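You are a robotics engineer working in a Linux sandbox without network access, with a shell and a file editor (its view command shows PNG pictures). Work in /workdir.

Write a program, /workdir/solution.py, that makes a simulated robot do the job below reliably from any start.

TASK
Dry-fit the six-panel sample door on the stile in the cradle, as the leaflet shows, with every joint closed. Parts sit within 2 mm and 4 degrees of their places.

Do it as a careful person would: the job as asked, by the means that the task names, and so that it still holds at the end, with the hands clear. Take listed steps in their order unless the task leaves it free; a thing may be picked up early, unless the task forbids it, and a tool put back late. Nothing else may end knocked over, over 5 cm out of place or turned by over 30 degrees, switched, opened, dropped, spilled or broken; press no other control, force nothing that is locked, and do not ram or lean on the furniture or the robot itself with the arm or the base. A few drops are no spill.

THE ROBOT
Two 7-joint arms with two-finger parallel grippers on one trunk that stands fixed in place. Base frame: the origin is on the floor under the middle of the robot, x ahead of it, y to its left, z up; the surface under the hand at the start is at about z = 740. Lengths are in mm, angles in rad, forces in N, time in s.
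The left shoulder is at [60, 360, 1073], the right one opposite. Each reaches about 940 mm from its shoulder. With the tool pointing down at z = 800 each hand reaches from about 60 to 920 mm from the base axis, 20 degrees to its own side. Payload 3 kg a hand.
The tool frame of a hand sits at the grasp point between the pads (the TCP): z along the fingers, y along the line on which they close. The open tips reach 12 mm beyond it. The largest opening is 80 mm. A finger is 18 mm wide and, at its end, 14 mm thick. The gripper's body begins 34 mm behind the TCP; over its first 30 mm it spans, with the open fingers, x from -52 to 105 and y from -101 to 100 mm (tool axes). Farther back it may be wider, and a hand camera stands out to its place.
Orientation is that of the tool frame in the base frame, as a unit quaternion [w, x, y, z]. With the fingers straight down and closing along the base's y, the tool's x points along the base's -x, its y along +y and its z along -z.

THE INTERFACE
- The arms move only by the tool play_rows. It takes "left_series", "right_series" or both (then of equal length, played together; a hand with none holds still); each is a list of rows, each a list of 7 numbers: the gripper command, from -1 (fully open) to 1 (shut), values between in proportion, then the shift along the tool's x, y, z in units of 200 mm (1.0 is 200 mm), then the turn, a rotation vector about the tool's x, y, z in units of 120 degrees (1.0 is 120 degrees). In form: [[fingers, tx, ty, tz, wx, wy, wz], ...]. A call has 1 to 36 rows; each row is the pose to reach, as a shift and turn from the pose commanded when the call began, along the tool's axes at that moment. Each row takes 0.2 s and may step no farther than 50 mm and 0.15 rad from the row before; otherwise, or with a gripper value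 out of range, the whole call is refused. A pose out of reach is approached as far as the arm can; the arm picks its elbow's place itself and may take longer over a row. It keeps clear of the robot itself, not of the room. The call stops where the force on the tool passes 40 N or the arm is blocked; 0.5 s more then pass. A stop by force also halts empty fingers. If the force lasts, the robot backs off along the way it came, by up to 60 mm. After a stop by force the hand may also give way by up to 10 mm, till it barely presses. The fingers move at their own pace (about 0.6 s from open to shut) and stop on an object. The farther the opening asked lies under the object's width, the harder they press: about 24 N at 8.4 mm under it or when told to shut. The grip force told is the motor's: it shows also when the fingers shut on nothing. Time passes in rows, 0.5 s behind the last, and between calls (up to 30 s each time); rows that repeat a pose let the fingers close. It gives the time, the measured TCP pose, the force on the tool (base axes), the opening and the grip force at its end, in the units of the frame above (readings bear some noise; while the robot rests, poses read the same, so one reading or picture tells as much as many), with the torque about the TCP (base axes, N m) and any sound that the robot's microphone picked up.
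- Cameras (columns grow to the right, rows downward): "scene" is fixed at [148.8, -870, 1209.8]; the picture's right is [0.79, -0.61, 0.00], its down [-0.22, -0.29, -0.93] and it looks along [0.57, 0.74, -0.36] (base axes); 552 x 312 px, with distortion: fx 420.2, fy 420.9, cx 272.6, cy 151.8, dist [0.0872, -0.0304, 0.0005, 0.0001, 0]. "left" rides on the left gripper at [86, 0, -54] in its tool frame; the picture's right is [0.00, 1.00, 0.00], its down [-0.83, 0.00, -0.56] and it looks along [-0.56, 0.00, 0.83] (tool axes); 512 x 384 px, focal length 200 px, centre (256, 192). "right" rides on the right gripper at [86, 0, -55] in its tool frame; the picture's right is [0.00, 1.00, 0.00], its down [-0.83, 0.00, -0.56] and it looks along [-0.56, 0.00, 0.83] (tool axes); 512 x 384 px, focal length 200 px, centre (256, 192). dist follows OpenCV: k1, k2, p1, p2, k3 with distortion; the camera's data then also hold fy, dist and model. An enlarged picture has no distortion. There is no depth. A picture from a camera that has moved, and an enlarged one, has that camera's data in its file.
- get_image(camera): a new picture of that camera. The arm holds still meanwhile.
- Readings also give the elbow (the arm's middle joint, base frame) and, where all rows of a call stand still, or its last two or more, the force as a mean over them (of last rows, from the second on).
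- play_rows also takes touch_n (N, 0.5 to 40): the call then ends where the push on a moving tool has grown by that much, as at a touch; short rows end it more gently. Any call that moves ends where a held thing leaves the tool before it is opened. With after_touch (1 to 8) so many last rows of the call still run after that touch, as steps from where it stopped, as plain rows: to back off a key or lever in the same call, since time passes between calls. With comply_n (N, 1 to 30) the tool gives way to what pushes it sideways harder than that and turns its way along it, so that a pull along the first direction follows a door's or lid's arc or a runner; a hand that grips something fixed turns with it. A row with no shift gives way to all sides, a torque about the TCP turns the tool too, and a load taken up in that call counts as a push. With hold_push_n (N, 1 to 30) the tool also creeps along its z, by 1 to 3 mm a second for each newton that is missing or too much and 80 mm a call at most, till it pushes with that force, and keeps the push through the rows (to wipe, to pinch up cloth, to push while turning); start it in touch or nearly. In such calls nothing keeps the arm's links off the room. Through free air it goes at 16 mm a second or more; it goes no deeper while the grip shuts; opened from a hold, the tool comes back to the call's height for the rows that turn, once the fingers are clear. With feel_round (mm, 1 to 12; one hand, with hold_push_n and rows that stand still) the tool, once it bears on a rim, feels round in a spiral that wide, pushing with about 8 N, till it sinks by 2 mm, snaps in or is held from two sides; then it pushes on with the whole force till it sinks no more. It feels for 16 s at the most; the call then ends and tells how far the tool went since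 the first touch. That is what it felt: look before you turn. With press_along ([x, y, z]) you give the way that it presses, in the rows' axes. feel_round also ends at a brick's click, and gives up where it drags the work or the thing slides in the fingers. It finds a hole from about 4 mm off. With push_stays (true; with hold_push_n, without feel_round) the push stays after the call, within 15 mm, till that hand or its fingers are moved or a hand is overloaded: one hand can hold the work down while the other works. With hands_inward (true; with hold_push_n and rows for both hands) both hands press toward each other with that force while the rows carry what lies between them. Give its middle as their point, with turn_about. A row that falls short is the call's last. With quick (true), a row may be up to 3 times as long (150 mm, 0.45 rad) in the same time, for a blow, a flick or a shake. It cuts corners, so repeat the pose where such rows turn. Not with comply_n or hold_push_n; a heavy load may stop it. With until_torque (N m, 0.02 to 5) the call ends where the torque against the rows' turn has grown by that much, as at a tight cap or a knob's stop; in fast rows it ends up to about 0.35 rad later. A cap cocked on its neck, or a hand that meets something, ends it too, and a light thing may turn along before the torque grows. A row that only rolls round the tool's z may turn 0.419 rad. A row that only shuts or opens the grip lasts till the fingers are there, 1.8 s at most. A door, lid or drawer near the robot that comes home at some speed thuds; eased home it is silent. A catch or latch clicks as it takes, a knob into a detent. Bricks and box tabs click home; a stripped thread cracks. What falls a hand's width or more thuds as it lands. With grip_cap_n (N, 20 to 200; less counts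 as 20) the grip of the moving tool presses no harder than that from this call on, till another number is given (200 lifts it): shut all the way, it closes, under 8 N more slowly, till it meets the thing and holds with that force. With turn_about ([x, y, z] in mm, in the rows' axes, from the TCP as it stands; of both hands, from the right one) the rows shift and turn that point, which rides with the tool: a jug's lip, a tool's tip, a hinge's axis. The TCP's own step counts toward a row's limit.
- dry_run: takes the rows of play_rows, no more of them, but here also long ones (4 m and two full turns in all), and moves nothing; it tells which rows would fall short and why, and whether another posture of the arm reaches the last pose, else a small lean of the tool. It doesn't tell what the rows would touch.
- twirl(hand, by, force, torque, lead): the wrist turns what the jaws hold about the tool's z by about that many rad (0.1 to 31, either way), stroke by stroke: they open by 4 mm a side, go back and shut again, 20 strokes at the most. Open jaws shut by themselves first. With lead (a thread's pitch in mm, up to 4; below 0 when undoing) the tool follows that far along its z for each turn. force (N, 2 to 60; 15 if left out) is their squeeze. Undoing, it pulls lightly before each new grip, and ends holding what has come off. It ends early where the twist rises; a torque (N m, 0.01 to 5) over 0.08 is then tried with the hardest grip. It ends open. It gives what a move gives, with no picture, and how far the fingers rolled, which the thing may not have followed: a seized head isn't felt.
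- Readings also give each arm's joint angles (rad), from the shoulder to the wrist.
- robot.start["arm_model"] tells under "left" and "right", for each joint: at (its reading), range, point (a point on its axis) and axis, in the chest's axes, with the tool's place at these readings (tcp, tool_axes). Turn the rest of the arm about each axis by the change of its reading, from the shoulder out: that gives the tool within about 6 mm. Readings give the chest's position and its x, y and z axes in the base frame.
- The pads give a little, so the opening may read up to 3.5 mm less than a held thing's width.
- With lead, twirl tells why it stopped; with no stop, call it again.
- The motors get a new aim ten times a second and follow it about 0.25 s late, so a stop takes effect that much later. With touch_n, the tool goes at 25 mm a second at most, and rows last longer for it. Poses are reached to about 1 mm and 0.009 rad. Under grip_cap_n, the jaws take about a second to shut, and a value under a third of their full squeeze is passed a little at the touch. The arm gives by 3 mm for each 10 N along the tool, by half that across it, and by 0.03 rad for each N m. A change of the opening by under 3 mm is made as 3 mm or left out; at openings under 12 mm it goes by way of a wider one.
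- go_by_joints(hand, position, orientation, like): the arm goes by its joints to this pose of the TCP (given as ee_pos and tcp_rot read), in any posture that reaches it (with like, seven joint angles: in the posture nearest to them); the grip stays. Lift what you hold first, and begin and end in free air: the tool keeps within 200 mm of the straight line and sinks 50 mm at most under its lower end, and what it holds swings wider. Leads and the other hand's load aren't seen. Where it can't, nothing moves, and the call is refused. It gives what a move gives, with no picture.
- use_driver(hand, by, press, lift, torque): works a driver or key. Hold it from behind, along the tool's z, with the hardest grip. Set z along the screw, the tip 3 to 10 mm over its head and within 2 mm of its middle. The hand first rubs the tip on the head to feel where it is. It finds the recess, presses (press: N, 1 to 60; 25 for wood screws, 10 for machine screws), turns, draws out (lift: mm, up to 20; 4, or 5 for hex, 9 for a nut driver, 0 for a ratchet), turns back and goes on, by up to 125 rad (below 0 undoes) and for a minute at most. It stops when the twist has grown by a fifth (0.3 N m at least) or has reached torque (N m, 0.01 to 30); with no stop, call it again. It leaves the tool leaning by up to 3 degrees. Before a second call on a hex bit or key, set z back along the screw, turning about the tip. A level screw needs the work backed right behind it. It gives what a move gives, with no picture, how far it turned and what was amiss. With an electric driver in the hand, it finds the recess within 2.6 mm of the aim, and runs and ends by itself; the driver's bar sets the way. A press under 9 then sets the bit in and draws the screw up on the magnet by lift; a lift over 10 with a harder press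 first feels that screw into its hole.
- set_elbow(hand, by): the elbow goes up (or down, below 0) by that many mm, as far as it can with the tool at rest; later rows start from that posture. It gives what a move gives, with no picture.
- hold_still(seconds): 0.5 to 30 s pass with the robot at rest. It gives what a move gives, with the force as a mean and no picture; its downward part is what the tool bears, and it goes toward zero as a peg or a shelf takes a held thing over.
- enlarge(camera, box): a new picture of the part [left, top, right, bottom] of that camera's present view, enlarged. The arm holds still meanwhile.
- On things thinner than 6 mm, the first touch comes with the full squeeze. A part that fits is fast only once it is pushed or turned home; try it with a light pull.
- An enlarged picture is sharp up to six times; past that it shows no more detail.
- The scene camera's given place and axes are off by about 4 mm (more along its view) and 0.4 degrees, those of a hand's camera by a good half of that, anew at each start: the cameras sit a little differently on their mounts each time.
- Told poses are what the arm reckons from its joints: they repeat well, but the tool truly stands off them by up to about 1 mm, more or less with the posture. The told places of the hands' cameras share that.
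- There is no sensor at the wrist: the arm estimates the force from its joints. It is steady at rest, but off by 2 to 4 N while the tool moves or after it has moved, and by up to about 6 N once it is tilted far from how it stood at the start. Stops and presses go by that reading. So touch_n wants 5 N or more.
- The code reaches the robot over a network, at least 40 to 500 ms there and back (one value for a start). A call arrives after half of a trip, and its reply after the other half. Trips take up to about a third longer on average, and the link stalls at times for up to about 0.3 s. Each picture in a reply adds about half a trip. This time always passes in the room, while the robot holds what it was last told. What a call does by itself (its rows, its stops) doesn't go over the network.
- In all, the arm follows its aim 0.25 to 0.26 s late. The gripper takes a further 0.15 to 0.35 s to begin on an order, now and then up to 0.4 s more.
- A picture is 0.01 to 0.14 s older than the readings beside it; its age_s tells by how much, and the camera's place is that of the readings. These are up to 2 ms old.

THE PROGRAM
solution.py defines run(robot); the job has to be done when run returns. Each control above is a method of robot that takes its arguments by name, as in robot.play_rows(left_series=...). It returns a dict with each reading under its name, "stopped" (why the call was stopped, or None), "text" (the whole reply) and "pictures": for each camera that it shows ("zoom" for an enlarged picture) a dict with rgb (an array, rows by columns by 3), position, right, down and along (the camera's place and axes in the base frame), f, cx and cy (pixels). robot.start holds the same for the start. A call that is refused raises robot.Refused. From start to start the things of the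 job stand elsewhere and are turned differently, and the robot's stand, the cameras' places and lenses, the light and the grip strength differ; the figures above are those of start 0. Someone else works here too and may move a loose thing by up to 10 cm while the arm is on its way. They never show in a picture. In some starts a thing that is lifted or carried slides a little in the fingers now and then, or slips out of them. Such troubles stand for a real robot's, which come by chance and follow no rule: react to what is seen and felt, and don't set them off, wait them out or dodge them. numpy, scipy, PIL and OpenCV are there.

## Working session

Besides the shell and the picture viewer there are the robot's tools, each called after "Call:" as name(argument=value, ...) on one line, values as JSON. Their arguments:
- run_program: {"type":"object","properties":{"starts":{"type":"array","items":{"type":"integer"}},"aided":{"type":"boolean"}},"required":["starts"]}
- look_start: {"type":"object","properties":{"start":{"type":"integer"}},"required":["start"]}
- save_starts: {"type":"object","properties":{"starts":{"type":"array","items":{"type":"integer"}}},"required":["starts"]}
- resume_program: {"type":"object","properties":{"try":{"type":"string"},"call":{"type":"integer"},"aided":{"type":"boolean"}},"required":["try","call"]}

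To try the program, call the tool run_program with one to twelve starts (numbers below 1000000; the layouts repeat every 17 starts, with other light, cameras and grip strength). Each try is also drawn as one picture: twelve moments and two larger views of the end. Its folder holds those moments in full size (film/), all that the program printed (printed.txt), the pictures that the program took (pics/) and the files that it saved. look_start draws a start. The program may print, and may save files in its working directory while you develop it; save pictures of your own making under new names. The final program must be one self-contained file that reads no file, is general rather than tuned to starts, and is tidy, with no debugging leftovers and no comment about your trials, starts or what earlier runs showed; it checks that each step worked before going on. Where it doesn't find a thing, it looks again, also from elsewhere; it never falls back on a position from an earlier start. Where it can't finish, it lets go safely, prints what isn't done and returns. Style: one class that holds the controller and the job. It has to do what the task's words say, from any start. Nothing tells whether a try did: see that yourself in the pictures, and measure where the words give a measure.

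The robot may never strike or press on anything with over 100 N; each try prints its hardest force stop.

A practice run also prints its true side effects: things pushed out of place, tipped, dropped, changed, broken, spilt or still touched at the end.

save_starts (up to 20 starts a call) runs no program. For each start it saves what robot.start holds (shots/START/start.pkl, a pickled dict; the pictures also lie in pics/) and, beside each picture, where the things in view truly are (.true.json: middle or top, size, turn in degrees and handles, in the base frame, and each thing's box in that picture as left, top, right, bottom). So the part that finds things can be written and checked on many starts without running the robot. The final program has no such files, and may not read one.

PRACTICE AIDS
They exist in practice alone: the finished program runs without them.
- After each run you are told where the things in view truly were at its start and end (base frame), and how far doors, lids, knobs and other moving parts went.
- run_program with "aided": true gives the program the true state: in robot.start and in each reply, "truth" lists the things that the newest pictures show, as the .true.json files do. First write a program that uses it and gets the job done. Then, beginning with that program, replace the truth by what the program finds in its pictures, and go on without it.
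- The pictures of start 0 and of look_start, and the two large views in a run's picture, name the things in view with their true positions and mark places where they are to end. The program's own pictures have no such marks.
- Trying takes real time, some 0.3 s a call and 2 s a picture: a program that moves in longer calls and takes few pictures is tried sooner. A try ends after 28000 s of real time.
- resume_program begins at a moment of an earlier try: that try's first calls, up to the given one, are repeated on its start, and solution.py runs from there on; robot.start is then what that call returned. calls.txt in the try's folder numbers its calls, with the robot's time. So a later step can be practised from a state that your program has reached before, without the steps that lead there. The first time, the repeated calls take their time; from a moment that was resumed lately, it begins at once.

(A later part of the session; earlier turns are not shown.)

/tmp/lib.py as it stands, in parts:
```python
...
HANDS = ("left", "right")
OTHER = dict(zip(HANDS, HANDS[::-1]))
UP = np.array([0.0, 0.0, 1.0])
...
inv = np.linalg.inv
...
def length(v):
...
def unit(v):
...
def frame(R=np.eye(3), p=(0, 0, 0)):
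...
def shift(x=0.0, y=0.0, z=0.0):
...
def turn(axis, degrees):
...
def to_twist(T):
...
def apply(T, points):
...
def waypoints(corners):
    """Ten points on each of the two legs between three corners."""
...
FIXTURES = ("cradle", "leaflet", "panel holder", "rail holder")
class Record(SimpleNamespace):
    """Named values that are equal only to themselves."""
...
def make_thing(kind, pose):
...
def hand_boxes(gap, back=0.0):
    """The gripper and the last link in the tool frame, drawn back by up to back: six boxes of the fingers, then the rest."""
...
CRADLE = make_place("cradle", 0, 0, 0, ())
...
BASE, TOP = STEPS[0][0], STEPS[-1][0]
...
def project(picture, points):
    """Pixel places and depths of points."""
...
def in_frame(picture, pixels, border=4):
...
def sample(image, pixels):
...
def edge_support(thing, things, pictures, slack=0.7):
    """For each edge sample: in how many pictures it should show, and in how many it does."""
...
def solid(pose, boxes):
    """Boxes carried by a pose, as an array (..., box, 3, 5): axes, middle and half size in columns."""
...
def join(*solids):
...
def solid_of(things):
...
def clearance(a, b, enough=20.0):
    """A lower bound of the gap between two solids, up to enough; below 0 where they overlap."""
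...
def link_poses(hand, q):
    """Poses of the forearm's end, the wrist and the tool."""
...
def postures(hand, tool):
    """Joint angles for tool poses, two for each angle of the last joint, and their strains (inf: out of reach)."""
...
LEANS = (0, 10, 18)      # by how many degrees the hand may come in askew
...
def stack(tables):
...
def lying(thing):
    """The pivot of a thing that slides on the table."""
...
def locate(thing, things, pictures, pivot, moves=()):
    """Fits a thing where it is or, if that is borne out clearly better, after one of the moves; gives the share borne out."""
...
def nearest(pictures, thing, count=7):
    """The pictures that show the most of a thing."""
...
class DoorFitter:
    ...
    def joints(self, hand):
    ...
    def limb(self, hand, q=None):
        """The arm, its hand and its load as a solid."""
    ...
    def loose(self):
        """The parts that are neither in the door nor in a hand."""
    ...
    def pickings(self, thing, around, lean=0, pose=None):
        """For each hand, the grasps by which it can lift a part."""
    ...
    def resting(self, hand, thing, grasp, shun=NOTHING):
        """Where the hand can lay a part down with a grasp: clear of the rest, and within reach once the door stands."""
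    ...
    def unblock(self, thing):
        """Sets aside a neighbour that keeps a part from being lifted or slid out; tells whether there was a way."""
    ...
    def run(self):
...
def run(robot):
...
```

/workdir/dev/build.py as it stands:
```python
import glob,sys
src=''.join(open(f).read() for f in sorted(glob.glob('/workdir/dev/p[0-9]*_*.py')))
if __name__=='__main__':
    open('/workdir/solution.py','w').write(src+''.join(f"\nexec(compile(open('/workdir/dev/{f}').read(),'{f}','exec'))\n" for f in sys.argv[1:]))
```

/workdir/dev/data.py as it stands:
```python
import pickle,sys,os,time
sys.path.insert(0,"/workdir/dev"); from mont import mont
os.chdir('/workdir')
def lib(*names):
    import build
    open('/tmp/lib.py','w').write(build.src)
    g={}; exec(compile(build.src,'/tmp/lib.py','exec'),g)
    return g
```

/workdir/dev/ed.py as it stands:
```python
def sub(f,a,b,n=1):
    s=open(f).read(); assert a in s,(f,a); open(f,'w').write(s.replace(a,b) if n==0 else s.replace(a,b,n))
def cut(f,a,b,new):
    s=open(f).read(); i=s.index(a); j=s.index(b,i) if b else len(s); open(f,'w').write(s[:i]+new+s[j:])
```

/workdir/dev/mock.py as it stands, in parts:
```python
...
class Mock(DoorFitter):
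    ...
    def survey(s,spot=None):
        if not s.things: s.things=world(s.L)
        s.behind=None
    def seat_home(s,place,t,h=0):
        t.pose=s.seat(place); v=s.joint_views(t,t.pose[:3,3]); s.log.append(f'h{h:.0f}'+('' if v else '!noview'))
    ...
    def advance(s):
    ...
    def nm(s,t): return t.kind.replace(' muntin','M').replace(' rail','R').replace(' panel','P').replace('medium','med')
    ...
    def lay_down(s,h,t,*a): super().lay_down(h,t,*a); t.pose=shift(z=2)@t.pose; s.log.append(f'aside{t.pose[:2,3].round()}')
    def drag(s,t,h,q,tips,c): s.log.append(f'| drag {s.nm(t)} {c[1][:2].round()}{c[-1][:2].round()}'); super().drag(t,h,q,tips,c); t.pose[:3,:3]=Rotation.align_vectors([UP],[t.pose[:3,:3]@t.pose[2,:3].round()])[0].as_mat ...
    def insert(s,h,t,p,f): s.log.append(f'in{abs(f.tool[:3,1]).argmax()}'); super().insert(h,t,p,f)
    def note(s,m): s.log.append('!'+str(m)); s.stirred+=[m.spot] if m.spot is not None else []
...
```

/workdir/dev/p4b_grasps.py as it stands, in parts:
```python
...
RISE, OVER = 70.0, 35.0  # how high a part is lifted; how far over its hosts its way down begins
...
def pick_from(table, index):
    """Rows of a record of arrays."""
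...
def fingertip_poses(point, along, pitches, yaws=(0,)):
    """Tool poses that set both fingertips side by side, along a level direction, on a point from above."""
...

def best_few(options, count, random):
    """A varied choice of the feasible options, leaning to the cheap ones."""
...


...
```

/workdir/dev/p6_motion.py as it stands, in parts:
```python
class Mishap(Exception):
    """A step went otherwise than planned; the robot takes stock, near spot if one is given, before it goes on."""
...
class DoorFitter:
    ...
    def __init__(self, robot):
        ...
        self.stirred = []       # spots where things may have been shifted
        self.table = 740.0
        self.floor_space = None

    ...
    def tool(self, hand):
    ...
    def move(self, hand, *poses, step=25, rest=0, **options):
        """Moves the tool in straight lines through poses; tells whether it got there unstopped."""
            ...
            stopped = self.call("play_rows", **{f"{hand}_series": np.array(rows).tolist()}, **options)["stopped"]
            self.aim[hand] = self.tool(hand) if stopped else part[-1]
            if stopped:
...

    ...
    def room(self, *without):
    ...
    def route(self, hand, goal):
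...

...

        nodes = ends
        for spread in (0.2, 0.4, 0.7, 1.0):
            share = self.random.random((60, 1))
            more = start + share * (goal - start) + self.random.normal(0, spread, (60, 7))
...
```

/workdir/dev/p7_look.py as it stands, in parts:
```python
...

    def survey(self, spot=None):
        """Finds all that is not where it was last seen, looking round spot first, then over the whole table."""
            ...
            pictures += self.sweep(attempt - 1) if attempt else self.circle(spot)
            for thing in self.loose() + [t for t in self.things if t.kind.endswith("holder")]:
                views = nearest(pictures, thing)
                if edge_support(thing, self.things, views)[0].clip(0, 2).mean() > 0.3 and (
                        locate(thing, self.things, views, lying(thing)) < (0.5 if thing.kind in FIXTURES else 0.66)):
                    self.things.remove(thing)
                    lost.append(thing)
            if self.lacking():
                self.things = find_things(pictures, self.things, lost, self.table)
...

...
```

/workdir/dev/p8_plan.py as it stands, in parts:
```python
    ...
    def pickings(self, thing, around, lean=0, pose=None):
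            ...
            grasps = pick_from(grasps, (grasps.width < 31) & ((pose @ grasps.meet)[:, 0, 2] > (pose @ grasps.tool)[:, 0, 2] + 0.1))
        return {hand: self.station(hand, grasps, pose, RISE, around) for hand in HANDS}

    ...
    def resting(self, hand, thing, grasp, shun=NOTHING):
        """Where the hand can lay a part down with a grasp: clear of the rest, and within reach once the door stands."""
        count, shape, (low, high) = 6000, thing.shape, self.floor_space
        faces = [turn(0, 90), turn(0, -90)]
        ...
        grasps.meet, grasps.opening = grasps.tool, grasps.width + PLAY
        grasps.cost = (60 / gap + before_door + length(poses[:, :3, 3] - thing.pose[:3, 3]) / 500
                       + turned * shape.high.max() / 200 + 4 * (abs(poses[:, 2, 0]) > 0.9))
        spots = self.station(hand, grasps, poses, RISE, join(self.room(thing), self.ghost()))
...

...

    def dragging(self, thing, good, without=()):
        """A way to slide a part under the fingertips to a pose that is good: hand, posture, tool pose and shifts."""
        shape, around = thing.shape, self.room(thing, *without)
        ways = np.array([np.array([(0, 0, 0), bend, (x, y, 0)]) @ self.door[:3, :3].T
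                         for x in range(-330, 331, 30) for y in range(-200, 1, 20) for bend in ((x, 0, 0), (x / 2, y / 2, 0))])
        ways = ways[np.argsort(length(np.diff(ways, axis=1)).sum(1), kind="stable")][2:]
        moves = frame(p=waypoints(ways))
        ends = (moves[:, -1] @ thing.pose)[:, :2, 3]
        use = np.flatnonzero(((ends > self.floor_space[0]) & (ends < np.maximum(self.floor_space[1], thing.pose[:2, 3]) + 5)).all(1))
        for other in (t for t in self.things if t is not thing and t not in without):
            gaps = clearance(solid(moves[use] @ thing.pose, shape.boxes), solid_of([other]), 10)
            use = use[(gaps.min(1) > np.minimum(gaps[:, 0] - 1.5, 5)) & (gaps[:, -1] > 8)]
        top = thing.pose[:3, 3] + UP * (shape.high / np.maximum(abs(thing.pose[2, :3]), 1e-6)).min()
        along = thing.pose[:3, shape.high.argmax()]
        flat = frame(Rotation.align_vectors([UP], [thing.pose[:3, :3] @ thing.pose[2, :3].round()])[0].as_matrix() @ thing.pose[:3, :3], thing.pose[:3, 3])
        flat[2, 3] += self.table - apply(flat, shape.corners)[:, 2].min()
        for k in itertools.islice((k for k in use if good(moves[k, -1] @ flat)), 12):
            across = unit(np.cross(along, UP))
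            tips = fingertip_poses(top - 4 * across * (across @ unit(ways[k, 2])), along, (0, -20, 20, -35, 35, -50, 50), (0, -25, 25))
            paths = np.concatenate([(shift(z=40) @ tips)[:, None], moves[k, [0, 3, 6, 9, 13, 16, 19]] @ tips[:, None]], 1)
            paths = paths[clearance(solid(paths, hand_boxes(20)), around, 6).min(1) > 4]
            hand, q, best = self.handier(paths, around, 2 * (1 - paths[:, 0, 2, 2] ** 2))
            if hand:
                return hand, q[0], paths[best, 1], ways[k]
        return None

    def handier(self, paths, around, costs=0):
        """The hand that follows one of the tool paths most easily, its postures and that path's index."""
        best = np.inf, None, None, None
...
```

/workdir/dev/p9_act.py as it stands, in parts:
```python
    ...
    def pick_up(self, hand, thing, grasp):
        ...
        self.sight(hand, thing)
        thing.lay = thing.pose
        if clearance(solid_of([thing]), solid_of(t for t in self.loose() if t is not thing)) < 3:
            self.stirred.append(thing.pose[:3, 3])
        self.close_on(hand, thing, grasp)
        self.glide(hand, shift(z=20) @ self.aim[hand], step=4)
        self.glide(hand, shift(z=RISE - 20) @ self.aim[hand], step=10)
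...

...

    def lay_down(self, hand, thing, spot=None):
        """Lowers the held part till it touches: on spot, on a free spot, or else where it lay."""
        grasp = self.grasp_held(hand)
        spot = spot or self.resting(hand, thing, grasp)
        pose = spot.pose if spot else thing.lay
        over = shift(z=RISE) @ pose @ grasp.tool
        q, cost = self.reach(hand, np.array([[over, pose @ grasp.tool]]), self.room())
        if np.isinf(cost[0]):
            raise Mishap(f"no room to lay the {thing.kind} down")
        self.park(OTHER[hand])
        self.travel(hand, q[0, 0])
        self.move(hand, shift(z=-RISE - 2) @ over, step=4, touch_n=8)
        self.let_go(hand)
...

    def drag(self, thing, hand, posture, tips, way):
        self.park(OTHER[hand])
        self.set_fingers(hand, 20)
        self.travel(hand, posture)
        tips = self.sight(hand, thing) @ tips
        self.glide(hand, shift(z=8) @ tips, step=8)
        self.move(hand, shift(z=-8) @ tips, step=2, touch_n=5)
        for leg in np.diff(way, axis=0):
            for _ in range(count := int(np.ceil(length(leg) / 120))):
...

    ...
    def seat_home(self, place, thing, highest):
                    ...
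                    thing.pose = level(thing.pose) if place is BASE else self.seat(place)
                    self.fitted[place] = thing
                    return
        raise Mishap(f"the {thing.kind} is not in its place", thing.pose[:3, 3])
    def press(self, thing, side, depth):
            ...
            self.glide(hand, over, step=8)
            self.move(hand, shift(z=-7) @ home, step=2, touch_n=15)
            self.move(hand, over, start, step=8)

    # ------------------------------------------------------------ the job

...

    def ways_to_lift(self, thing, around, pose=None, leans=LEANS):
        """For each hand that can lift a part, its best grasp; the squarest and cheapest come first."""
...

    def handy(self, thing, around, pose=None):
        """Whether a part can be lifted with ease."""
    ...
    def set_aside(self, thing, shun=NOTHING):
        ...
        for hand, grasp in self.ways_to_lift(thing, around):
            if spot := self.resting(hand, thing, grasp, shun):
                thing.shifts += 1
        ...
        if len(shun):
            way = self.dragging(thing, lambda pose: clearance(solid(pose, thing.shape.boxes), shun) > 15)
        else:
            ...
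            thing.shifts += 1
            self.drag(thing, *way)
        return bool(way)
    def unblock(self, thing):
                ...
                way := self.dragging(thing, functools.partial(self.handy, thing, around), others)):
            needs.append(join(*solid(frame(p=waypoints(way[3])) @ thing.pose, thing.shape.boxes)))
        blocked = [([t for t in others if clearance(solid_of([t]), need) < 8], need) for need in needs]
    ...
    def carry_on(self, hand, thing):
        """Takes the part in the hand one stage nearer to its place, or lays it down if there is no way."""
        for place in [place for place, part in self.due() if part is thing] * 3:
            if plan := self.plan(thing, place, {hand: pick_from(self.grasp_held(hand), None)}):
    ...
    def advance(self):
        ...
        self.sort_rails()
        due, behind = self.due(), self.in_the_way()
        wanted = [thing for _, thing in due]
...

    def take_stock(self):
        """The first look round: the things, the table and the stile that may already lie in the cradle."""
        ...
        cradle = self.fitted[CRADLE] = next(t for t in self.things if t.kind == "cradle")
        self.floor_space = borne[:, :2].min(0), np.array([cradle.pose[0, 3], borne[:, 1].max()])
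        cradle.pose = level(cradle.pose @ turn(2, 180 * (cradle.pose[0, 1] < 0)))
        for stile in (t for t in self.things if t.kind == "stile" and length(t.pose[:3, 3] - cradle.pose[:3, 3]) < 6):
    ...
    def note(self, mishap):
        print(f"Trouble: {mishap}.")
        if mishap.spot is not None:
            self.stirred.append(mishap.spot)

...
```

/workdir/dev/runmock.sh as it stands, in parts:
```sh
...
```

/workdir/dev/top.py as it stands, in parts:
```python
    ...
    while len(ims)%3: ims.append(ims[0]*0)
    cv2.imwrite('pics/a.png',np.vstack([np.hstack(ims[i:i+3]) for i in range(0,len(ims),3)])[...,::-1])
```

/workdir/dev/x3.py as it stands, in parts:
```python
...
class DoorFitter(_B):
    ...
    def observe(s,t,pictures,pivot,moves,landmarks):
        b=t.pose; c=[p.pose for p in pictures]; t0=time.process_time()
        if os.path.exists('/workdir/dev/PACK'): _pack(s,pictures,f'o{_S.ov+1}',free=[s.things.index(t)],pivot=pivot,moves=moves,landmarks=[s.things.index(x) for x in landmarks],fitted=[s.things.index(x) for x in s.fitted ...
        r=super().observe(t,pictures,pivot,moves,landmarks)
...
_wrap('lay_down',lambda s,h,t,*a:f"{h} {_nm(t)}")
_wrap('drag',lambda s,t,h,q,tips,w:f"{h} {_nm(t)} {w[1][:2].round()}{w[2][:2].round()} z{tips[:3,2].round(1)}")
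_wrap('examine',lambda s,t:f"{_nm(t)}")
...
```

```bash
cd /workdir/dev; cat > /tmp/e.py <<'EOF'
import sys; sys.path.insert(0,'/workdir/dev')
from ed import *
cut('p8_plan.py',"    def dragging(self","    def handier(",'''    def dragging(self, thing, good, without=()):
        """A way to slide a part under the fingertips to a pose that is good, or None."""
        shape, middle, around = thing.shape, thing.pose[:3, 3], self.room(thing, *without)
        ways = np.array([np.array([(0, 0, 0), bend, (x, y, 0)]) @ self.door[:3, :3].T for x in range(-390, 391, 30)
                         for y in range(-200, 21, 20) for bend in ((x, 0, 0), (x / 2, y / 2, 0)) if x or y])
        ways = ways[np.argsort(length(np.diff(ways, axis=1)).sum(1), kind="stable")]
        moves, ends = frame(p=waypoints(ways)), (middle + ways[:, 2])[:, :2]
        low, high = self.floor_space
        use = np.flatnonzero(((ends > low) & (ends < np.maximum(high, middle[:2]) + 25)).all(1))
        for other in (t for t in self.things if t is not thing and t not in without):
            gaps = clearance(solid(moves[use] @ thing.pose, shape.boxes), solid_of([other]), 10)
            use = use[(gaps.min(1) > np.minimum(gaps[:, 0] - 1.5, 5)) & (gaps[:, -1] > 5)]
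        top = middle + UP * (shape.high / np.maximum(abs(thing.pose[2, :3]), 1e-6)).min()
        along, flat = thing.pose[:3, shape.high.argmax()], laid_flat(thing, self.table)
        across, pitches = unit(np.cross(along, UP)), np.arange(-48, 49, 8)
        for k in itertools.islice((k for k in use if good(moves[k, -1] @ flat)), 8):
            heading = unit(ways[k, 2])
            leads = [0] + [np.sign(along @ heading) * (shape.high.max() - 32)] * int(abs(along @ heading) > 0.95)
            for (opening, yaws), lead in itertools.product(((20, (0, -22, 22)), (0, (-45, 45, -70, 70, 90))), leads):
                tips = fingertip_poses(top + lead * along - 4 * across * (across @ heading), along, pitches, yaws)
                paths = np.concatenate([shift(z=40)[None], moves[k, [0, 3, 6, 9, 13, 16, 19]]]) @ tips[:, None]
                paths = paths[clearance(solid(paths, hand_boxes(opening)), around, 6).min(1) > 3]
                hand, q, best = self.handier(paths, around, 2 * (1 - paths[:, 0, 2, 2] ** 2))
                if hand:
                    return Record(hand=hand, posture=q[0], tips=paths[best, 1], opening=opening, corners=ways[k])
        return None

''')
sub('p4b_grasps.py',"def best_few(",'''def laid_flat(thing, table):
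    """The pose that a part takes when it settles on the table."""
    R = thing.pose[:3, :3]
    upmost = np.where(abs(R[2]) == abs(R[2]).max(), np.sign(R[2]), 0)
    pose = frame(Rotation.align_vectors([UP], [R @ upmost])[0].as_matrix() @ R, thing.pose[:3, 3])
    return shift(z=table - apply(pose, thing.shape.corners)[:, 2].min()) @ pose


def best_few(''')
sub('p9_act.py','''    def drag(self, thing, hand, posture, tips, way):
        self.park(OTHER[hand])
        self.set_fingers(hand, 20)
        self.travel(hand, posture)
        tips = self.sight(hand, thing) @ tips''','''    def drag(self, thing, way):
        hand = way.hand
        self.park(OTHER[hand])
        self.set_fingers(hand, way.opening)
        self.travel(hand, way.posture)
        tips = self.sight(hand, thing) @ way.tips''')
sub('p9_act.py',"np.diff(way, axis=0)","np.diff(way.corners, axis=0)")
sub('p9_act.py',"self.drag(thing, *way)","self.drag(thing, way)")
sub('p9_act.py',"waypoints(way[3])","waypoints(way.corners)")
sub('p8_plan.py',"        return {hand: self.station(hand, grasps, pose, RISE, around) for hand in HANDS}","""        picks = {hand: self.station(hand, grasps, pose, RISE, around) for hand in HANDS}
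        return {hand: pick_from(p, p.cost < self.tolerance) for hand, p in picks.items()}""")
sub('p6_motion.py',"        self.table = 740.0\n","        self.tolerance = 0      # the highest cost of a grasp that is taken\n        self.table = 740.0\n")
cut('p9_act.py',"        due, behind = self.due(), self.in_the_way()","    def take_stock(",'''        self.tolerance = np.inf
        behind, due = self.in_the_way(), self.due()
        last = [(place, thing) for place, thing in due if behind == [thing]]
        for parts, pairs in ((sorted(behind, key=lambda t: t in [t for _, t in due]), last), ([t for _, t in due], due)):
            for self.tolerance in (6, np.inf):
                if self.fetch(pairs) or any(map(self.set_aside, parts)) or any(map(self.unblock, parts)):
                    return True
        self.impasses += 1
        if self.impasses <= 2:
            self.survey()
        return self.impasses <= 2

''')
sub('p6_motion.py',"        self.table = 740.0\n","        self.impasses = 0       # how often no way was found since the last part went in\n        self.table = 740.0\n")
sub('p9_act.py',"                    self.fitted[place] = thing\n","                    self.fitted[place], self.impasses = thing, 0\n")
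cut('mock.py',"    def drag(s","    def insert(","    def drag(s,t,w): s.log.append(f'| drag {s.nm(t)} {w.hand[0]}{w.opening} {w.corners[1][:2].round()}{w.corners[-1][:2].round()}'); super().drag(t,w); t.pose=laid_flat(t,740)\n")
sub('mock.py',"        s.behind=None\n","        else: s.log.append('S' if spot is None else '')\n        s.behind=None\n")
sub('x3.py','lambda s,t,h,q,tips,w:f"{h} {_nm(t)} {w[1][:2].round()}{w[2][:2].round()} z{tips[:3,2].round(1)}"','lambda s,t,w:f"{w.hand} {_nm(t)} o{w.opening} {w.corners[1][:2].round()}{w.corners[2][:2].round()} z{w.tips[:3,2].round(1)}"')
EOF
python3 /tmp/e.py; STOPAT=5 W=600 bash runmock.sh 0,1,2,3,4,5,6,7,9 8,10,11,12,13,14,15,16
```

```text
L0 7s legs81 ok | stile r1c1 aside[675 -27 ]  | drag bottomR l20 [ -0 150 ][-40 150 ]  | drag friezeR l20 [0 0 ][-20 -0 ]  | drag lockR l20 [-10 15 ][-20 30 ]  | lockR l1c3 lean10 aside[ 589 -283 ] | friezeR r1c1 in1 | lockR l1c1 in1 | bottomR l0c1 in0 | topR r0c1 in0
L1 9s legs101 ok | drag medM r20 [-0 90 ][-0 90 ]  | stile l1c3 lean10 aside[701 99 ] | stile l1c3 in1 | topR l0c1 in0 | friezeR l0c1 in0 | lockR l0c1 in0 | bottomR l1c1 pass pass in1
L2 3s legs63 ok | drag topR l20 [-10 15 ][-20 30 ]  | drag friezeR l20 [0 0 ][20 0 ]  | friezeR l0c4 in0 | lockR l0c1 in0 | bottomR l0c1 in0 | topR l0c6 lean10 pass in1
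L3 5s legs84 ok | drag stile l20 [0 0 ][-20 -0 ]  | stile l1c1 aside[ 568 -180 ] | lockR l0c1 in0  | friezeR l0c1 in0 | topR l0c2 in0 | bottomR l0c1 pass pass in1
L4 5s legs91 ok | topR l0c1 in0 | stile l1c1 aside[557 332 ] | lockR l0c2 in0 | friezeR l0c2 in0  | bottomR l0c1 pass pass in1
L5 21s legs88 ok | drag stile l20 [ -0 120 ][ -0 120 ]  | stile l1c5 lean10 in1 | friezeR l0c1 in0 | topR l0c1 in0 | bottomR l0c2 in0 | stile l1c1 aside[592 222 ]  | drag lockR l20 [-30 -60 ][ -60 -120 ]  | lockR l0c1 in0
L6 8s legs76 ok | drag shortM l0 [0 0 ][-60 -0 ]  | lockR l0c1 aside[853 422 ] | bottomR l0c1 in0 | topR r0c1 in0 | stile l1c1 aside[614 94 ] | lockR l0c2 in0 | friezeR r0c4 in0
L7 10s legs67 ok | drag longM l20 [ -0 240 ][ -0 240 ] !unreach  | friezeR l0c1 in0 | topR l0c1 in0 | bottomR l0c3 in0  | drag lockR l20 [0 0 ][-20 -0 ]  | lockR l0c1 in0
L9 15s legs109 ok | stile r1c1 aside[ 559 -375 ] | drag bottomR l20 [0 0 ][-20 -0 ]  | drag bottomR l20 [0 0 ][20 0 ]  | drag bottomR l20 [0 0 ][-20 -0 ]  | bottomR l0c3 aside[660 126 ] | drag stile l20 [ -0 180 ][ -0 180 ]  | stile l1c6 lean10 in1 h8 | friezeR l0c1 in0 | lockR l0c1 in0 | bottomR l0c1 in0 | topR l0c1 pass in0
L8 5s legs62 ok | topR l0c1 in0 | stile l1c3 lean10 aside[693 129 ] | friezeR l0c1 in0 | lockR l0c1 in0 | bottomR l0c1 in0
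L10 4s legs87 ok | stile l1c1 aside[698 160 ] | drag shortM l0 [-0 30 ][-0 30 ]  | shortM l1c3 aside[564 56 ] | friezeR l0c1 in0 | topR l0c1 in0 | lockR l0c1 in0 | bottomR l0c2 in0
L11 5s legs65 ok | shortM r1c3 aside[580 -44 ] | drag bottomR l20 [-40 90 ][-80 180 ]  | friezeR l0c1 in0 | lockR l0c1 in0 | bottomR l0c1 in0 | topR l1c1 pass in1
L12 14s legs87 ok | stile l1c1 aside[684 179 ] | drag topR l20 [-0 60 ][-0 60 ]  | topR l0c5 lean10 aside[598 89 ] | drag longM l20 [ -0 300 ][ -0 300 ]  | drag shortM l20 [ -0 300 ][-40 300 ]  | friezeR l0c1 in0 | topR r0c1 in0 | lockR l0c1 in0 | bottomR l0c2 in0
L13 7s legs109 ok | medM l1c1 aside[630 -75 ] | topR r0c3 aside[ 744 -525 ]  | stile l1c12 lean18 pass pass in1 | topR r0c1 in0 | friezeR l0c1 in0  | lockR l0c1 in0 | bottomR l0c2 in0
L14 4s legs68 ok | drag friezeR l20 [ -10 -105 ][ -20 -210 ]  | friezeR l0c4 in0 | topR l0c1 in0 | bottomR l0c2 in0 | lockR l0c1 in0
L15 5s legs118 ok | stile r1c3 aside[558 172 ] | stile l2c5 pass pass in1 | bottomR l1c1 in1 | lockR l0c2 in0 | topR l1c1 pass in0  | friezeR l0c1 in0
L16 8s legs131 ok | stile l1c5 lean18 aside[544 -48 ] | stile l1c1 pass pass in1 | friezeR l0c1 in0 | topR l0c1 in0 | lockR l0c1 in0 | bottomR r0c1 pass in1
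```

```bash
cd /workdir/dev; export OMP_NUM_THREADS=1; cat > /tmp/e.py <<'EOF'
import sys; sys.path.insert(0,'/workdir/dev')
from ed import *
cut('p9_act.py',"    def ways_to_lift(","    def handy(",'''    def ways_to_lift(self, thing, around):
        """A few hands and grasps that can lift a part; the squarest and cheapest come first."""
        for lean in LEANS:
            ways = []
            for hand, picks in self.pickings(thing, around, lean).items():
                choice = [pick_from(picks, np.argsort(picks.cost)[:1]), best_few(picks, 3, self.random)]
                ways += [(hand, pick_from(few, k)) for few in choice for k in range(len(few.cost))]
            yield from sorted(ways, key=lambda way: way[1].cost)

''')
sub('p9_act.py',"clearance(solid(pose, thing.shape.boxes), shun) > 15)","clearance(solid(pose, thing.shape.boxes), shun, 40) > 30)")
EOF
python3 /tmp/e.py; cat > t16.py <<'EOF'
from mock import *
m=Mock(13); m.take_stock(); m.advance(); m.advance(); print(m.log); m.stirred=[]
t=max((t for t in m.things if t.kind=='stile'),key=lambda t:t.pose[0,3]); m.tolerance=6
others=[x for x in m.loose() if x is not t and not x.kind.endswith('panel')]
ar=m.room(t,*others); print(pp(t.pose),m.handy(t,ar))
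for d in ((-20,120),(-20,180),(-40,180),(-20,240)):
    P=shift(*d)@t.pose; print(d,m.handy(t,ar,P),clearance(solid(P,t.shape.boxes),solid_of([m.fitted[CRADLE]])))
w=m.dragging(t,functools.partial(m.handy,t,ar),others); print(w)
EOF
python3 t16.py
```

```text
['| medM l1c1', 'aside[608. -58.]', '| topR r0c3', 'aside[ 694. -516.]']
 911.00  136.00  756.00   91.00    0.00    0.00 False
(-20, 120) True 20.0
(-20, 180) True 20.0
(-40, 180) True 4.340567616988523
(-20, 240) True 20.0
Record(hand='left', posture=array([ 0.33,  1.24, -0.13,  0.97, -0.34,  0.29, -2.5 ]), tips=array([[  0.77,   0.02,   0.64, 909.04],
       [  0.01,  -1.  ,   0.01, 135.97],
       [  0.64,   0.  ,  -0.77, 785.92],
       [  0.  ,   0.  ,   0.  ,   1.  ]]), opening=20, corners=array([[  0.,   0.,   0.],
       [-10.,  60.,   0.],
       [-20., 120.,   0.]]))
```

```bash
cd /workdir/dev; export OMP_NUM_THREADS=1; cat >> t16.py <<'EOF'
need=join(*solid(frame(p=waypoints(w.corners))@t.pose,t.shape.boxes))
for x in others:
    if clearance(solid_of([x]),need)<8:
        print(x.kind,pp(x.pose),[(h,round(float(g.cost),1),bool(m.resting(h,x,g,need))) for h,g in m.ways_to_lift(x,m.room(x))])
print(m.unblock(t),m.log)
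EOF
python3 t16.py | tail -4; STOPAT=5 W=600 bash runmock.sh 13,0 9,16
```

```text
       [-10.,  60.,   0.],
       [-20., 120.,   0.]]))
frieze rail  888.00  419.00  758.00  134.09    0.09  -83.27 [('left', 1.5, False), ('left', 1.5, False), ('left', 2.8, False), ('left', 3.3, False), ('left', 3.5, False), ('left', 3.5, False), ('left', 4.3, False), ('left', 4.9, False)]
False ['| medM l1c1', 'aside[608. -58.]', '| topR r0c3', 'aside[ 694. -516.]']
L13 8s legs111 ok | medM l1c1 aside[608 -58 ] | topR r0c3 aside[ 694 -516 ]  | stile l1c12 lean18 pass pass in1 | topR r0c1 in0 | friezeR l0c1 in0  | lockR l0c1 in0 | bottomR l0c2 in0
L0 7s legs77 ok | stile r1c1 aside[682 -49 ]  | drag bottomR l20 [ -0 150 ][-40 150 ]  | drag friezeR l20 [  0 -30 ][  0 -30 ]  | friezeR l1c1 aside[784 353 ] | drag lockR l20 [0 0 ][-20 -0 ]  | lockR l1c1 in1 | topR r0c1 in0 | bottomR l0c2 in0 | friezeR l1c1 pass in0
L9 12s legs118 ok | stile r1c1 aside[ 560 -234 ] | drag bottomR l20 [0 0 ][-20 -0 ]  | bottomR l0c3 aside[653 143 ] | drag stile l20 [ -0 180 ][ -0 180 ]  | stile l1c6 lean10 in1 h8 | friezeR l0c1 in0 | lockR l0c1 in0 | bottomR l0c1 in0 | topR l0c1 pass in0
L16 7s legs138 ok | stile r1c6 aside[ 544 -187 ] | stile l1c1 pass pass in1 | friezeR l0c1 in0 | topR l0c1 in0 | lockR l0c1 in0 | bottomR r0c1 pass in1
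```

```bash
cd /workdir/dev; export OMP_NUM_THREADS=1; cat > t17.py <<'EOF'
from util import *
ims=[]
for L in (0,13,15,7,10,12):
    P=loadS(L); ys,xs=np.meshgrid(np.arange(1100,-1000,-4),np.arange(1250,400,-4)); pts=np.stack([xs,ys,740+0*xs],-1).astype(float)
    acc=np.zeros(pts.shape); w=np.zeros(pts.shape[:2])
    for p in P:
        px,d=project(p,pts.reshape(-1,3)); px=px.reshape(*xs.shape,2); ok=in_frame(p,px)&(px[...,1]<520)
        k=ok/ (length(pts-p.pose[:3,3])/300)**12
        acc+=sample(rgbof(p),px)*k[...,None]; w+=k
    im=(acc/np.maximum(w,1e-12)[...,None]).astype(np.uint8)
    for y in range(-1000,1100,200): cv2.putText(im,str(y),(int((1100-y)/4),205),0,.35,(255,0,0))
    cv2.putText(im,f'L{L}',(5,15),0,.5,(255,0,0)); ims.append(im)
cv2.imwrite('pics/a.png',np.vstack([np.hstack(ims[i:i+2]) for i in (0,2,4)])[...,::-1])
EOF
python3 t17.py
```

```text
(no output)
```

View /workdir/pics/a.png

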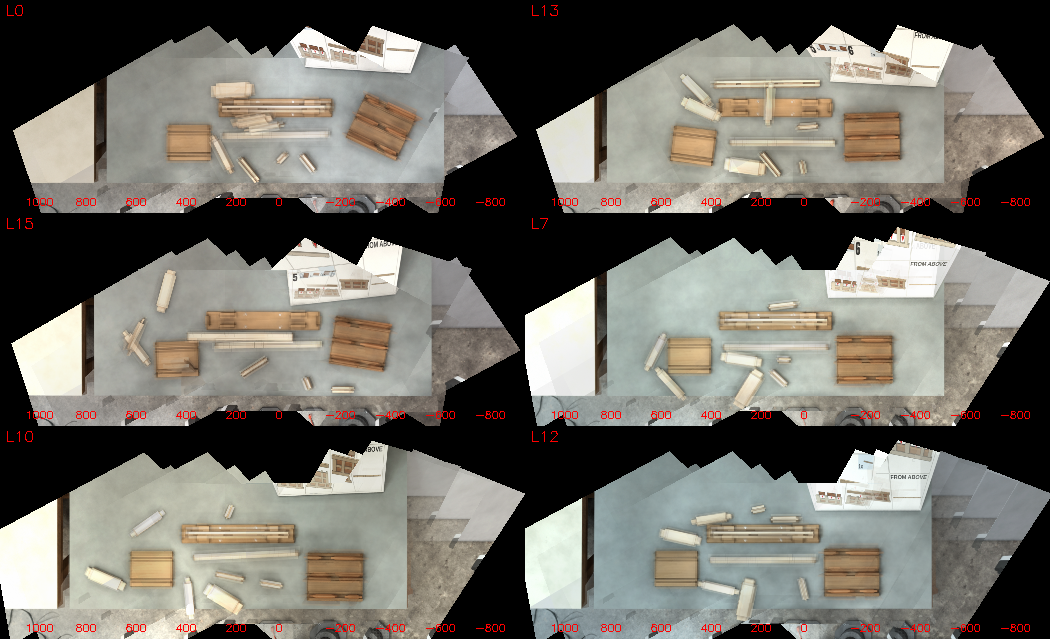

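```bash
cd /workdir/dev; export OMP_NUM_THREADS=1; cat > /tmp/e.py <<'EOF'
import sys; sys.path.insert(0,'/workdir/dev')
from ed import *
sub('p9_act.py',"""        self.floor_space = borne[:, :2].min(0), np.array([cradle.pose[0, 3], borne[:, 1].max()])
""","""        x, y = cradle.pose[:2, 3]
        half = abs(borne[:, 1] - y).max() - 40
        self.floor_space = np.array([(borne[:, 0].min(), y - half), (x, y + half)])
""")
cut('p8_plan.py',"        count, shape, (low, high) = 6000","        yaws = ",'''        count, shape, (low, high) = 9000, thing.shape, self.floor_space
        faces = [turn(0, 90), turn(0, -90)]
        faces += [turn(1, 90), turn(1, -90)] if thing.kind.endswith("rail") else [np.eye(4), turn(0, 180)]
''')
sub('p8_plan.py','''        grasps.cost = (60 / gap + before_door + length(poses[:, :3, 3] - thing.pose[:3, 3]) / 500
                       + turned * shape.high.max() / 200 + 4 * (abs(poses[:, 2, 0]) > 0.9))''','''        grasps.cost = (60 / gap + before_door + length(poses[:, :3, 3] - thing.pose[:3, 3]) / 500
                       + turned * shape.high.max() / 200 + np.maximum(poses[:, 2, 3] - self.table - 13, 0) ** 2 / 8)''')
cut('p9_act.py',"    def lay_down(","        self.move(hand, shift(z=-RISE - 2) @ over",'''    def lay_down(self, hand, thing, spot=None):
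        """Lowers the held part till it touches the table: on spot or on a free spot."""
        grasp = self.grasp_held(hand)
        if not (spot := spot or self.resting(hand, thing, grasp)):
            raise Mishap(f"no room to lay the {thing.kind} down")
        over = shift(z=RISE) @ spot.pose @ grasp.tool
        q, cost = self.reach(hand, np.array([[over, spot.pose @ grasp.tool]]), self.room())
        self.park(OTHER[hand])
        self.travel(hand, q[0, 0] if np.isfinite(cost[0]) else spot.q[2])
''')
sub('p9_act.py',"        thing.lay = thing.pose\n","        self.fumbles = 0\n")
sub('p6_motion.py',"        self.table = 740.0\n","        self.fumbles = 0        # mishaps since the last part was picked up\n        self.table = 740.0\n")
sub('p9_act.py',"if spot := self.resting(hand, thing, grasp, shun):","if (spot := self.resting(hand, thing, grasp, shun)) and spot.cost < 25:")
sub('p9_act.py',"if part is thing] * 3:","if part is thing] * 3 * (self.fumbles < 3):")
sub('p9_act.py',"""        print(f"Trouble: {mishap}.")
""","""        print(f"Trouble: {mishap}.")
        self.fumbles += 1
""")
sub('p6_motion.py',"self.aim[hand] = self.tool(hand) if stopped else part[-1]","self.aim[hand] = self.tool(hand) if stopped or \"hold_push_n\" in options else part[-1]")
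cut('p9_act.py',"        for leg in np.diff(way.corners","        self.stirred.append(thing.pose[:3, 3])\n\n    def joint_views",'''        for leg in np.diff(way.corners, axis=0):
            for _ in range(count := int(np.ceil(length(leg) / 120))):
                self.rub(hand, leg / count, 7, step=4)
        thing.pose = frame(p=(self.tool(hand) - tips)[:3, 3] * (1, 1, 0)) @ thing.pose
        self.move(hand, shift(z=45) @ self.aim[hand], step=6)
        self.aim[hand] = self.tool(hand)
''')
sub('p9_act.py',"    def drag(self, thing, way):",'''    def rub(self, hand, by, force, **options):
        """Moves the fingertips level while they press down."""
        self.move(hand, frame(p=by) @ self.aim[hand], hold_push_n=force, press_along=(-self.aim[hand][2, :3]).tolist(), **options)

    def drag(self, thing, way):''')
sub('p9_act.py',"""            self.move(hand, shift(z=-7) @ home, step=2, touch_n=15)
""","""            self.move(hand, shift(z=-7) @ home, step=2, touch_n=15)
            if BASE not in self.fitted:   # an end that rides on the cradle's stop has to slip off it
                self.rub(hand, -6 * side * self.door[:3, 0], 10, step=0.5, rest=8)
""")
sub('p9_act.py',"        self.tolerance = np.inf\n        behind, due","""        for place, thing in self.due():
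            if (height := self.height_over(place, thing)) is not None and thing.shifts < 6:
                thing.shifts += 3
                self.seat_home(place, thing, height)
                return True
        self.tolerance = np.inf
        behind, due""")
sub('p9_act.py',"    def ways_to_lift(",'''    def height_over(self, place, thing):
        """How high a part stands over its seat if it is on its way in, else None."""
        for flip in thing.shape.flips:
            error = to_twist(inv(self.seat(place) @ flip) @ thing.pose)
            height = thing.pose[2, 3] - self.seat(place)[2, 3]
            if length(error[:2]) < 5 and length(error[3:]) < 0.15 and -3 < height < place.entry:
                return height
        return None

    def ways_to_lift(''')
sub('p7_look.py',"""            for thing in self.loose() + [t for t in self.things if t.kind.endswith("holder")]:
                views = nearest(pictures, thing)
                if edge_support(thing, self.things, views)[0].clip(0, 2).mean() > 0.3 and (
                        locate(thing, self.things, views, lying(thing)) < (0.5 if thing.kind in FIXTURES else 0.66)):
                    self.things.remove(thing)
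                    lost.append(thing)
""","""            for thing in list(self.things):
                if not self.borne_out(thing, nearest(pictures, thing)):
                    self.things.remove(thing)
                    self.fitted = {place: t for place, t in self.fitted.items() if t is not thing}
                    lost.append(thing)
""")
sub('p7_look.py',"    def survey(self, spot=None):",'''    def borne_out(self, thing, pictures):
        """Whether a thing is still about where it was, as far as the pictures tell; follows small moves of loose things."""
        if edge_support(thing, self.things, pictures)[0].clip(0, 2).mean() < 0.3:
            return True
        if thing in self.loose() or thing.kind.endswith("holder"):
            return locate(thing, self.things, pictures, lying(thing)) > (0.5 if thing.kind in FIXTURES else 0.66)
        others = [t for t in self.things if t is not thing]
        return thing.kind.split()[-1] != "rail" or locate(make_thing(thing.kind, thing.pose), others, pictures, thing.pose) > 0.5

    def survey(self, spot=None):''')
EOF
python3 /tmp/e.py; W=700 bash runmock.sh 13,0,6,7 9,16,12,15
```

```text
L13 22s legs301 left=[] | medM l1c1 aside[624 632 ] | topR l0c1 aside[764 589 ]  | stile l1c12 lean18 pass pass in1 | topR l0c1 in0 | friezeR l0c1 in0  | lockR l0c1 in0 | bottomR l0c2 in0  | longP l1c1 in1 h90 | medP r1c1 pass in1 h72 | shortP r1c1 pass in2 h72 | medM l1c1 in1 h42 | shortM r1c1 in1 h62 | longM l1c1 in1 h62 | longP r1c1 in1 h29 | shortP r1c1 in1 h24 | medP r1c1 pass in1 | stile l1c1 in1
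L0 18s legs298 left=[] | stile r1c1 aside[684 -49 ]  | drag bottomR l20 [ -0 150 ][-40 150 ]  | drag friezeR l20 [0 0 ][-20 -0 ]  | drag lockR l20 [-10 15 ][-20 30 ]  | lockR l1c1 aside[644 516 ] | friezeR r1c1 in1 | lockR l1c1 in1 | bottomR l0c1 in0 | topR r0c1 in0 | shortP r1c1 in1 h90 | longP r1c1 in1 h90 | medP r1c1 pass in2 h72 | shortM r1c1 in1 h62 | medM l1c1 in1 h62 | longM r1c1 in1 h62 | shortP r1c1 in1 h16 | longP r1c1 in1 h24 | medP r1c1 pass in1 h16 | stile l1c1 in1
L6 43s legs337 left=[] | drag shortM l0 [0 0 ][-60 -0 ]  | lockR l0c1 aside[627 178 ] | lockR l0c1 in0 | bottomR l0c1 in0 | topR r0c1 in0 | stile r1c1 aside[607 96 ] | friezeR r0c4 in0 | medP r1c1 pass in2 h72 | longP r1c1 pass in2 h52 | shortP r1c1 pass pass in2 h72 | medM r1c1 pass in2 h28 | longM r1c1 pass in2 h28 | shortM l1c2 aside[700 123 ] | shortM l1c1 pass in2 h34 | medP r1c1 pass in2 h36 | longP l1c1 pass in2 h36 | shortP r1c1 pass pass in2 h36 | stile l1c1 pass in2 h12
L7 32s legs271 left=[] | drag longM l20 [ -0 240 ][ -0 240 ] !unreach  | friezeR l0c1 in0 | stile r1c6 lean18 aside[708 95 ] | topR l0c1 in0 | lockR l0c1 in0  | bottomR l0c3 !no free way for the left arm | bottomR l0c3 !no free way for the left arm | bottomR l0c3 !no free way for the left arm | bottomR l0c3 !no free way for the left arm | bottomR l0c1 in0 | medP l1c1 in1 h90 | longP l1c1 in1 h90 | shortP r1c1 pass in2 h72 | medM l1c1 in1 h42 | longM l1c4 lean10 in1 h62 | drag shortM l20 [0 0 ][-20 -0 ]  | shortM r1c1 in1 h62 | longP r1c1 in1 h29 | shortP r1c1 in1 h24 | medP r1c1 pass in1 | stile r1c4 in1
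L9 24s legs330 left=[] | stile r1c1 aside[ 571 -260 ] | drag bottomR l20 [0 0 ][-20 -0 ]  | bottomR l0c3 aside[628 108 ] | drag stile l20 [ -0 180 ][ -0 180 ]  | stile l1c6 lean10 in1 h8 | friezeR l0c1 in0 | lockR l0c1 in0 | bottomR l0c2 in0 | topR l0c1 pass in0 | shortP r1c1 in1 h90 | longP r1c1 in1 h90 | medP r1c1 pass in2 h72 | shortM r1c1 in1 h62 | medM l1c1 in1 h62 | longM r1c1 in1 h62 | shortP r1c1 in1 h16 | longP r1c1 in1 h24 | medP r1c1 pass in1 h24 | stile r1c1 in1
L16 24s legs342 left=[] | stile l1c3 lean10 aside[545 -44 ] | stile l1c1 pass pass in1 | friezeR l0c1 in0 | topR l0c1 in0 | lockR l0c1 in0 | bottomR r0c1 pass !no free way for the left arm pass in0 | medP l1c1 in1 h72 | longP l1c1 in1 h72 | shortP r1c1 pass in2 h72 | longM l1c1 in1 h28 | medM l1c1 in1 h28 | shortM l1c1 in1 h62 | medP l1c1 in1 h16 | longP r1c1 pass in1 | shortP r1c1 pass in1 h24 | stile l1c1 in1
L12 25s legs299 left=[] | stile l1c1 aside[695 156 ] | drag topR l20 [-0 60 ][-0 60 ]  | topR l0c5 lean10 aside[632 651 ] | drag longM l20 [ -0 300 ][ -0 300 ]  | drag shortM l20 [ -0 300 ][-40 300 ]  | topR l0c1 in0 | friezeR l0c1 in0 | lockR l0c1 in0 | bottomR l0c2 in0 | medP l1c1 in1 h72 | longP l1c1 in1 h90 | shortP r1c1 pass in2 h72 | medM l1c1 in1 h42 | longM l1c4 lean10 in1 h62 | shortM l1c5 lean10 in1 h62 | medP r1c1 pass in1 | longP r1c1 pass in1 h16 | shortP r1c1 in1 h29 | stile l1c1 in1
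L15 17s legs324 left=[] | stile r1c3 aside[552 308 ] | stile l2c5 pass pass in1 | bottomR l1c1 in1 | lockR l0c2 in0 | topR l1c1 pass in0  | friezeR l0c1 in0 | shortP r1c1 in1 h90 | longP r1c1 pass in2 h52 | medP r1c1 pass in1 h72 | medM l1c1 in1 h42 | shortM r1c1 in1 h62 | longM r1c1 in1 h62 | longP r1c1 in1 h29 | shortP r1c1 in1 h16 | medP r1c1 pass in1 h16 | stile l1c1 in1
```

```bash
cd /workdir/dev; export OMP_NUM_THREADS=1; cat > t18.py <<'EOF'
from mock import *
class M(Mock):
    def route(s,h,goal):
        r=super().route(h,goal)
        if not len(r):
            import traceback
            ends=np.array([s.joints(h),goal]); print(traceback.extract_stack()[-3].name,h,ends.round(2),'clr room',clearance(s.limb(h,ends),s.room()),'other',clearance(s.limb(h,ends),s.limb(OTHER[h])),link_poses(h,ends)[2][:,:3,3],list(s.held))
        return r
for L in (7,16): m=M(L); m.run()
EOF
STOPAT=5 python3 t18.py;  python3 t16.py | tail -3
```

```text
pick_up left [[ 0.93  0.65 -0.58  2.01  0.42 -0.15  0.14]
 [-1.09  0.88  0.77  2.66  2.35  0.97 -0.57]] clr room [20. 11.] other [20. 20.] [[740.17 141.   935.82]
 [468.57 261.74 771.75]] []
pick_up left [[ 0.93  0.65 -0.58  2.01  0.42 -0.15  0.14]
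 [-1.09  0.88  0.77  2.66  2.35  0.97 -0.57]] clr room [20. 11.] other [20. 20.] [[740.17 141.   935.82]
 [468.57 261.74 771.75]] []
pick_up left [[ 0.93  0.65 -0.58  2.01  0.42 -0.15  0.14]
 [-1.09  0.88  0.77  2.66  2.35  0.97 -0.57]] clr room [20. 11.] other [20. 20.] [[740.17 141.   935.82]
 [468.57 261.74 771.75]] []
pick_up left [[ 0.93  0.65 -0.58  2.01  0.42 -0.15  0.14]
 [-1.09  0.88  0.77  2.66  2.35  0.97 -0.57]] clr room [20. 11.] other [20. 20.] [[740.17 141.   935.82]
 [468.57 261.74 771.75]] []
view right [[-0.45 -0.25  0.    2.2   0.    1.1  -0.3 ]
 [ 1.11  1.33 -0.51  0.84 -1.22  0.49 -0.65]] clr room [20. 20.] other [20. 20.] [[ 506.24 -575.56 1135.99]
 [ 664.75  293.99  856.49]] ['left']
hand_over left [[-0.45 -0.25  0.    2.2   0.    1.1  -0.3 ]
 [-0.92  1.16  1.1   2.24 -1.   -0.13 -0.83]] clr room [20. 20.] other [20. 11.] [[ 506.24  575.56 1135.99]
 [ 625.6   110.62  921.48]] ['right']
       [-20., 120.,   0.]]))
frieze rail  888.00  419.00  758.00  134.09    0.09  -83.27 [('left', 1.5, False), ('left', 1.5, False), ('left', 2.8, False), ('left', 3.3, False), ('left', 3.5, False), ('left', 3.5, False), ('left', 4.3, False), ('left', 4.9, False)]
True ['| medM l1c1', 'aside[624. 632.]', '| topR l0c1', 'aside[764. 589.]', '| friezeR l0c1', 'aside[614. -69.]']
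```

```bash
cd /workdir/dev; export OMP_NUM_THREADS=1; cat > /tmp/e.py <<'EOF'
import sys; sys.path.insert(0,'/workdir/dev')
from ed import *
sub('p6_motion.py',"""        nodes = ends
        for spread in (0.2, 0.4, 0.7, 1.0):
""","""        drawn_back = [shift(z=up) @ link_poses(hand, ends)[2] @ shift(z=-back) for up, back in ((0, 80), (80, 0), (160, 60))]
        q, strains = postures(hand, np.array(drawn_back))
        away = length(q - ends[:, None]) + np.where(np.isfinite(strains), 0, np.inf)
        nodes = np.r_[ends, q[(away == away.min(2, keepdims=True)) & (away < 1.5)]]
        for spread in (0.2, 0.4, 0.4, 0.7, 1.0):
""")
sub('p9_act.py',"for self.tolerance in (6, np.inf):","for self.tolerance in (6, 6, 9, np.inf):")
EOF
python3 /tmp/e.py; STOPAT=5 python3 t18.py; python3 build.py x3.py; W=330 bash runmock.sh 13,1,2,3,4 5,8,10,11,14 | grep -c 'left=\[\]'; grep -o '![a-z ]*' /tmp/a.txt /tmp/b.txt; grep L13 /tmp/a.txt | cut -c1-300
```

```text
view right [[-0.45 -0.25  0.    2.2   0.    1.1  -0.3 ]
 [ 1.11  1.33 -0.51  0.84 -1.22  0.49 -0.65]] clr room [20. 20.] other [20. 20.] [[ 506.24 -575.56 1135.99]
 [ 664.75  293.99  856.49]] ['left']
10
L13 22s legs314 left=[] | medM l1c1 aside[624. 632.] | topR l0c1 aside[764. 589.]  | friezeR l0c1 aside[614. -69.]  | drag stile l20 [-10.  60.][-20. 120.]  | stile l1c6 lean10 pass pass in1 h-2 | friezeR r0c1 in0 h-2 | topR l0c1 in0 h-2 | lockR l0c1 in0 h-2 | bottomR l0c2 in0 h-2  | longP l1c1 in1 
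```

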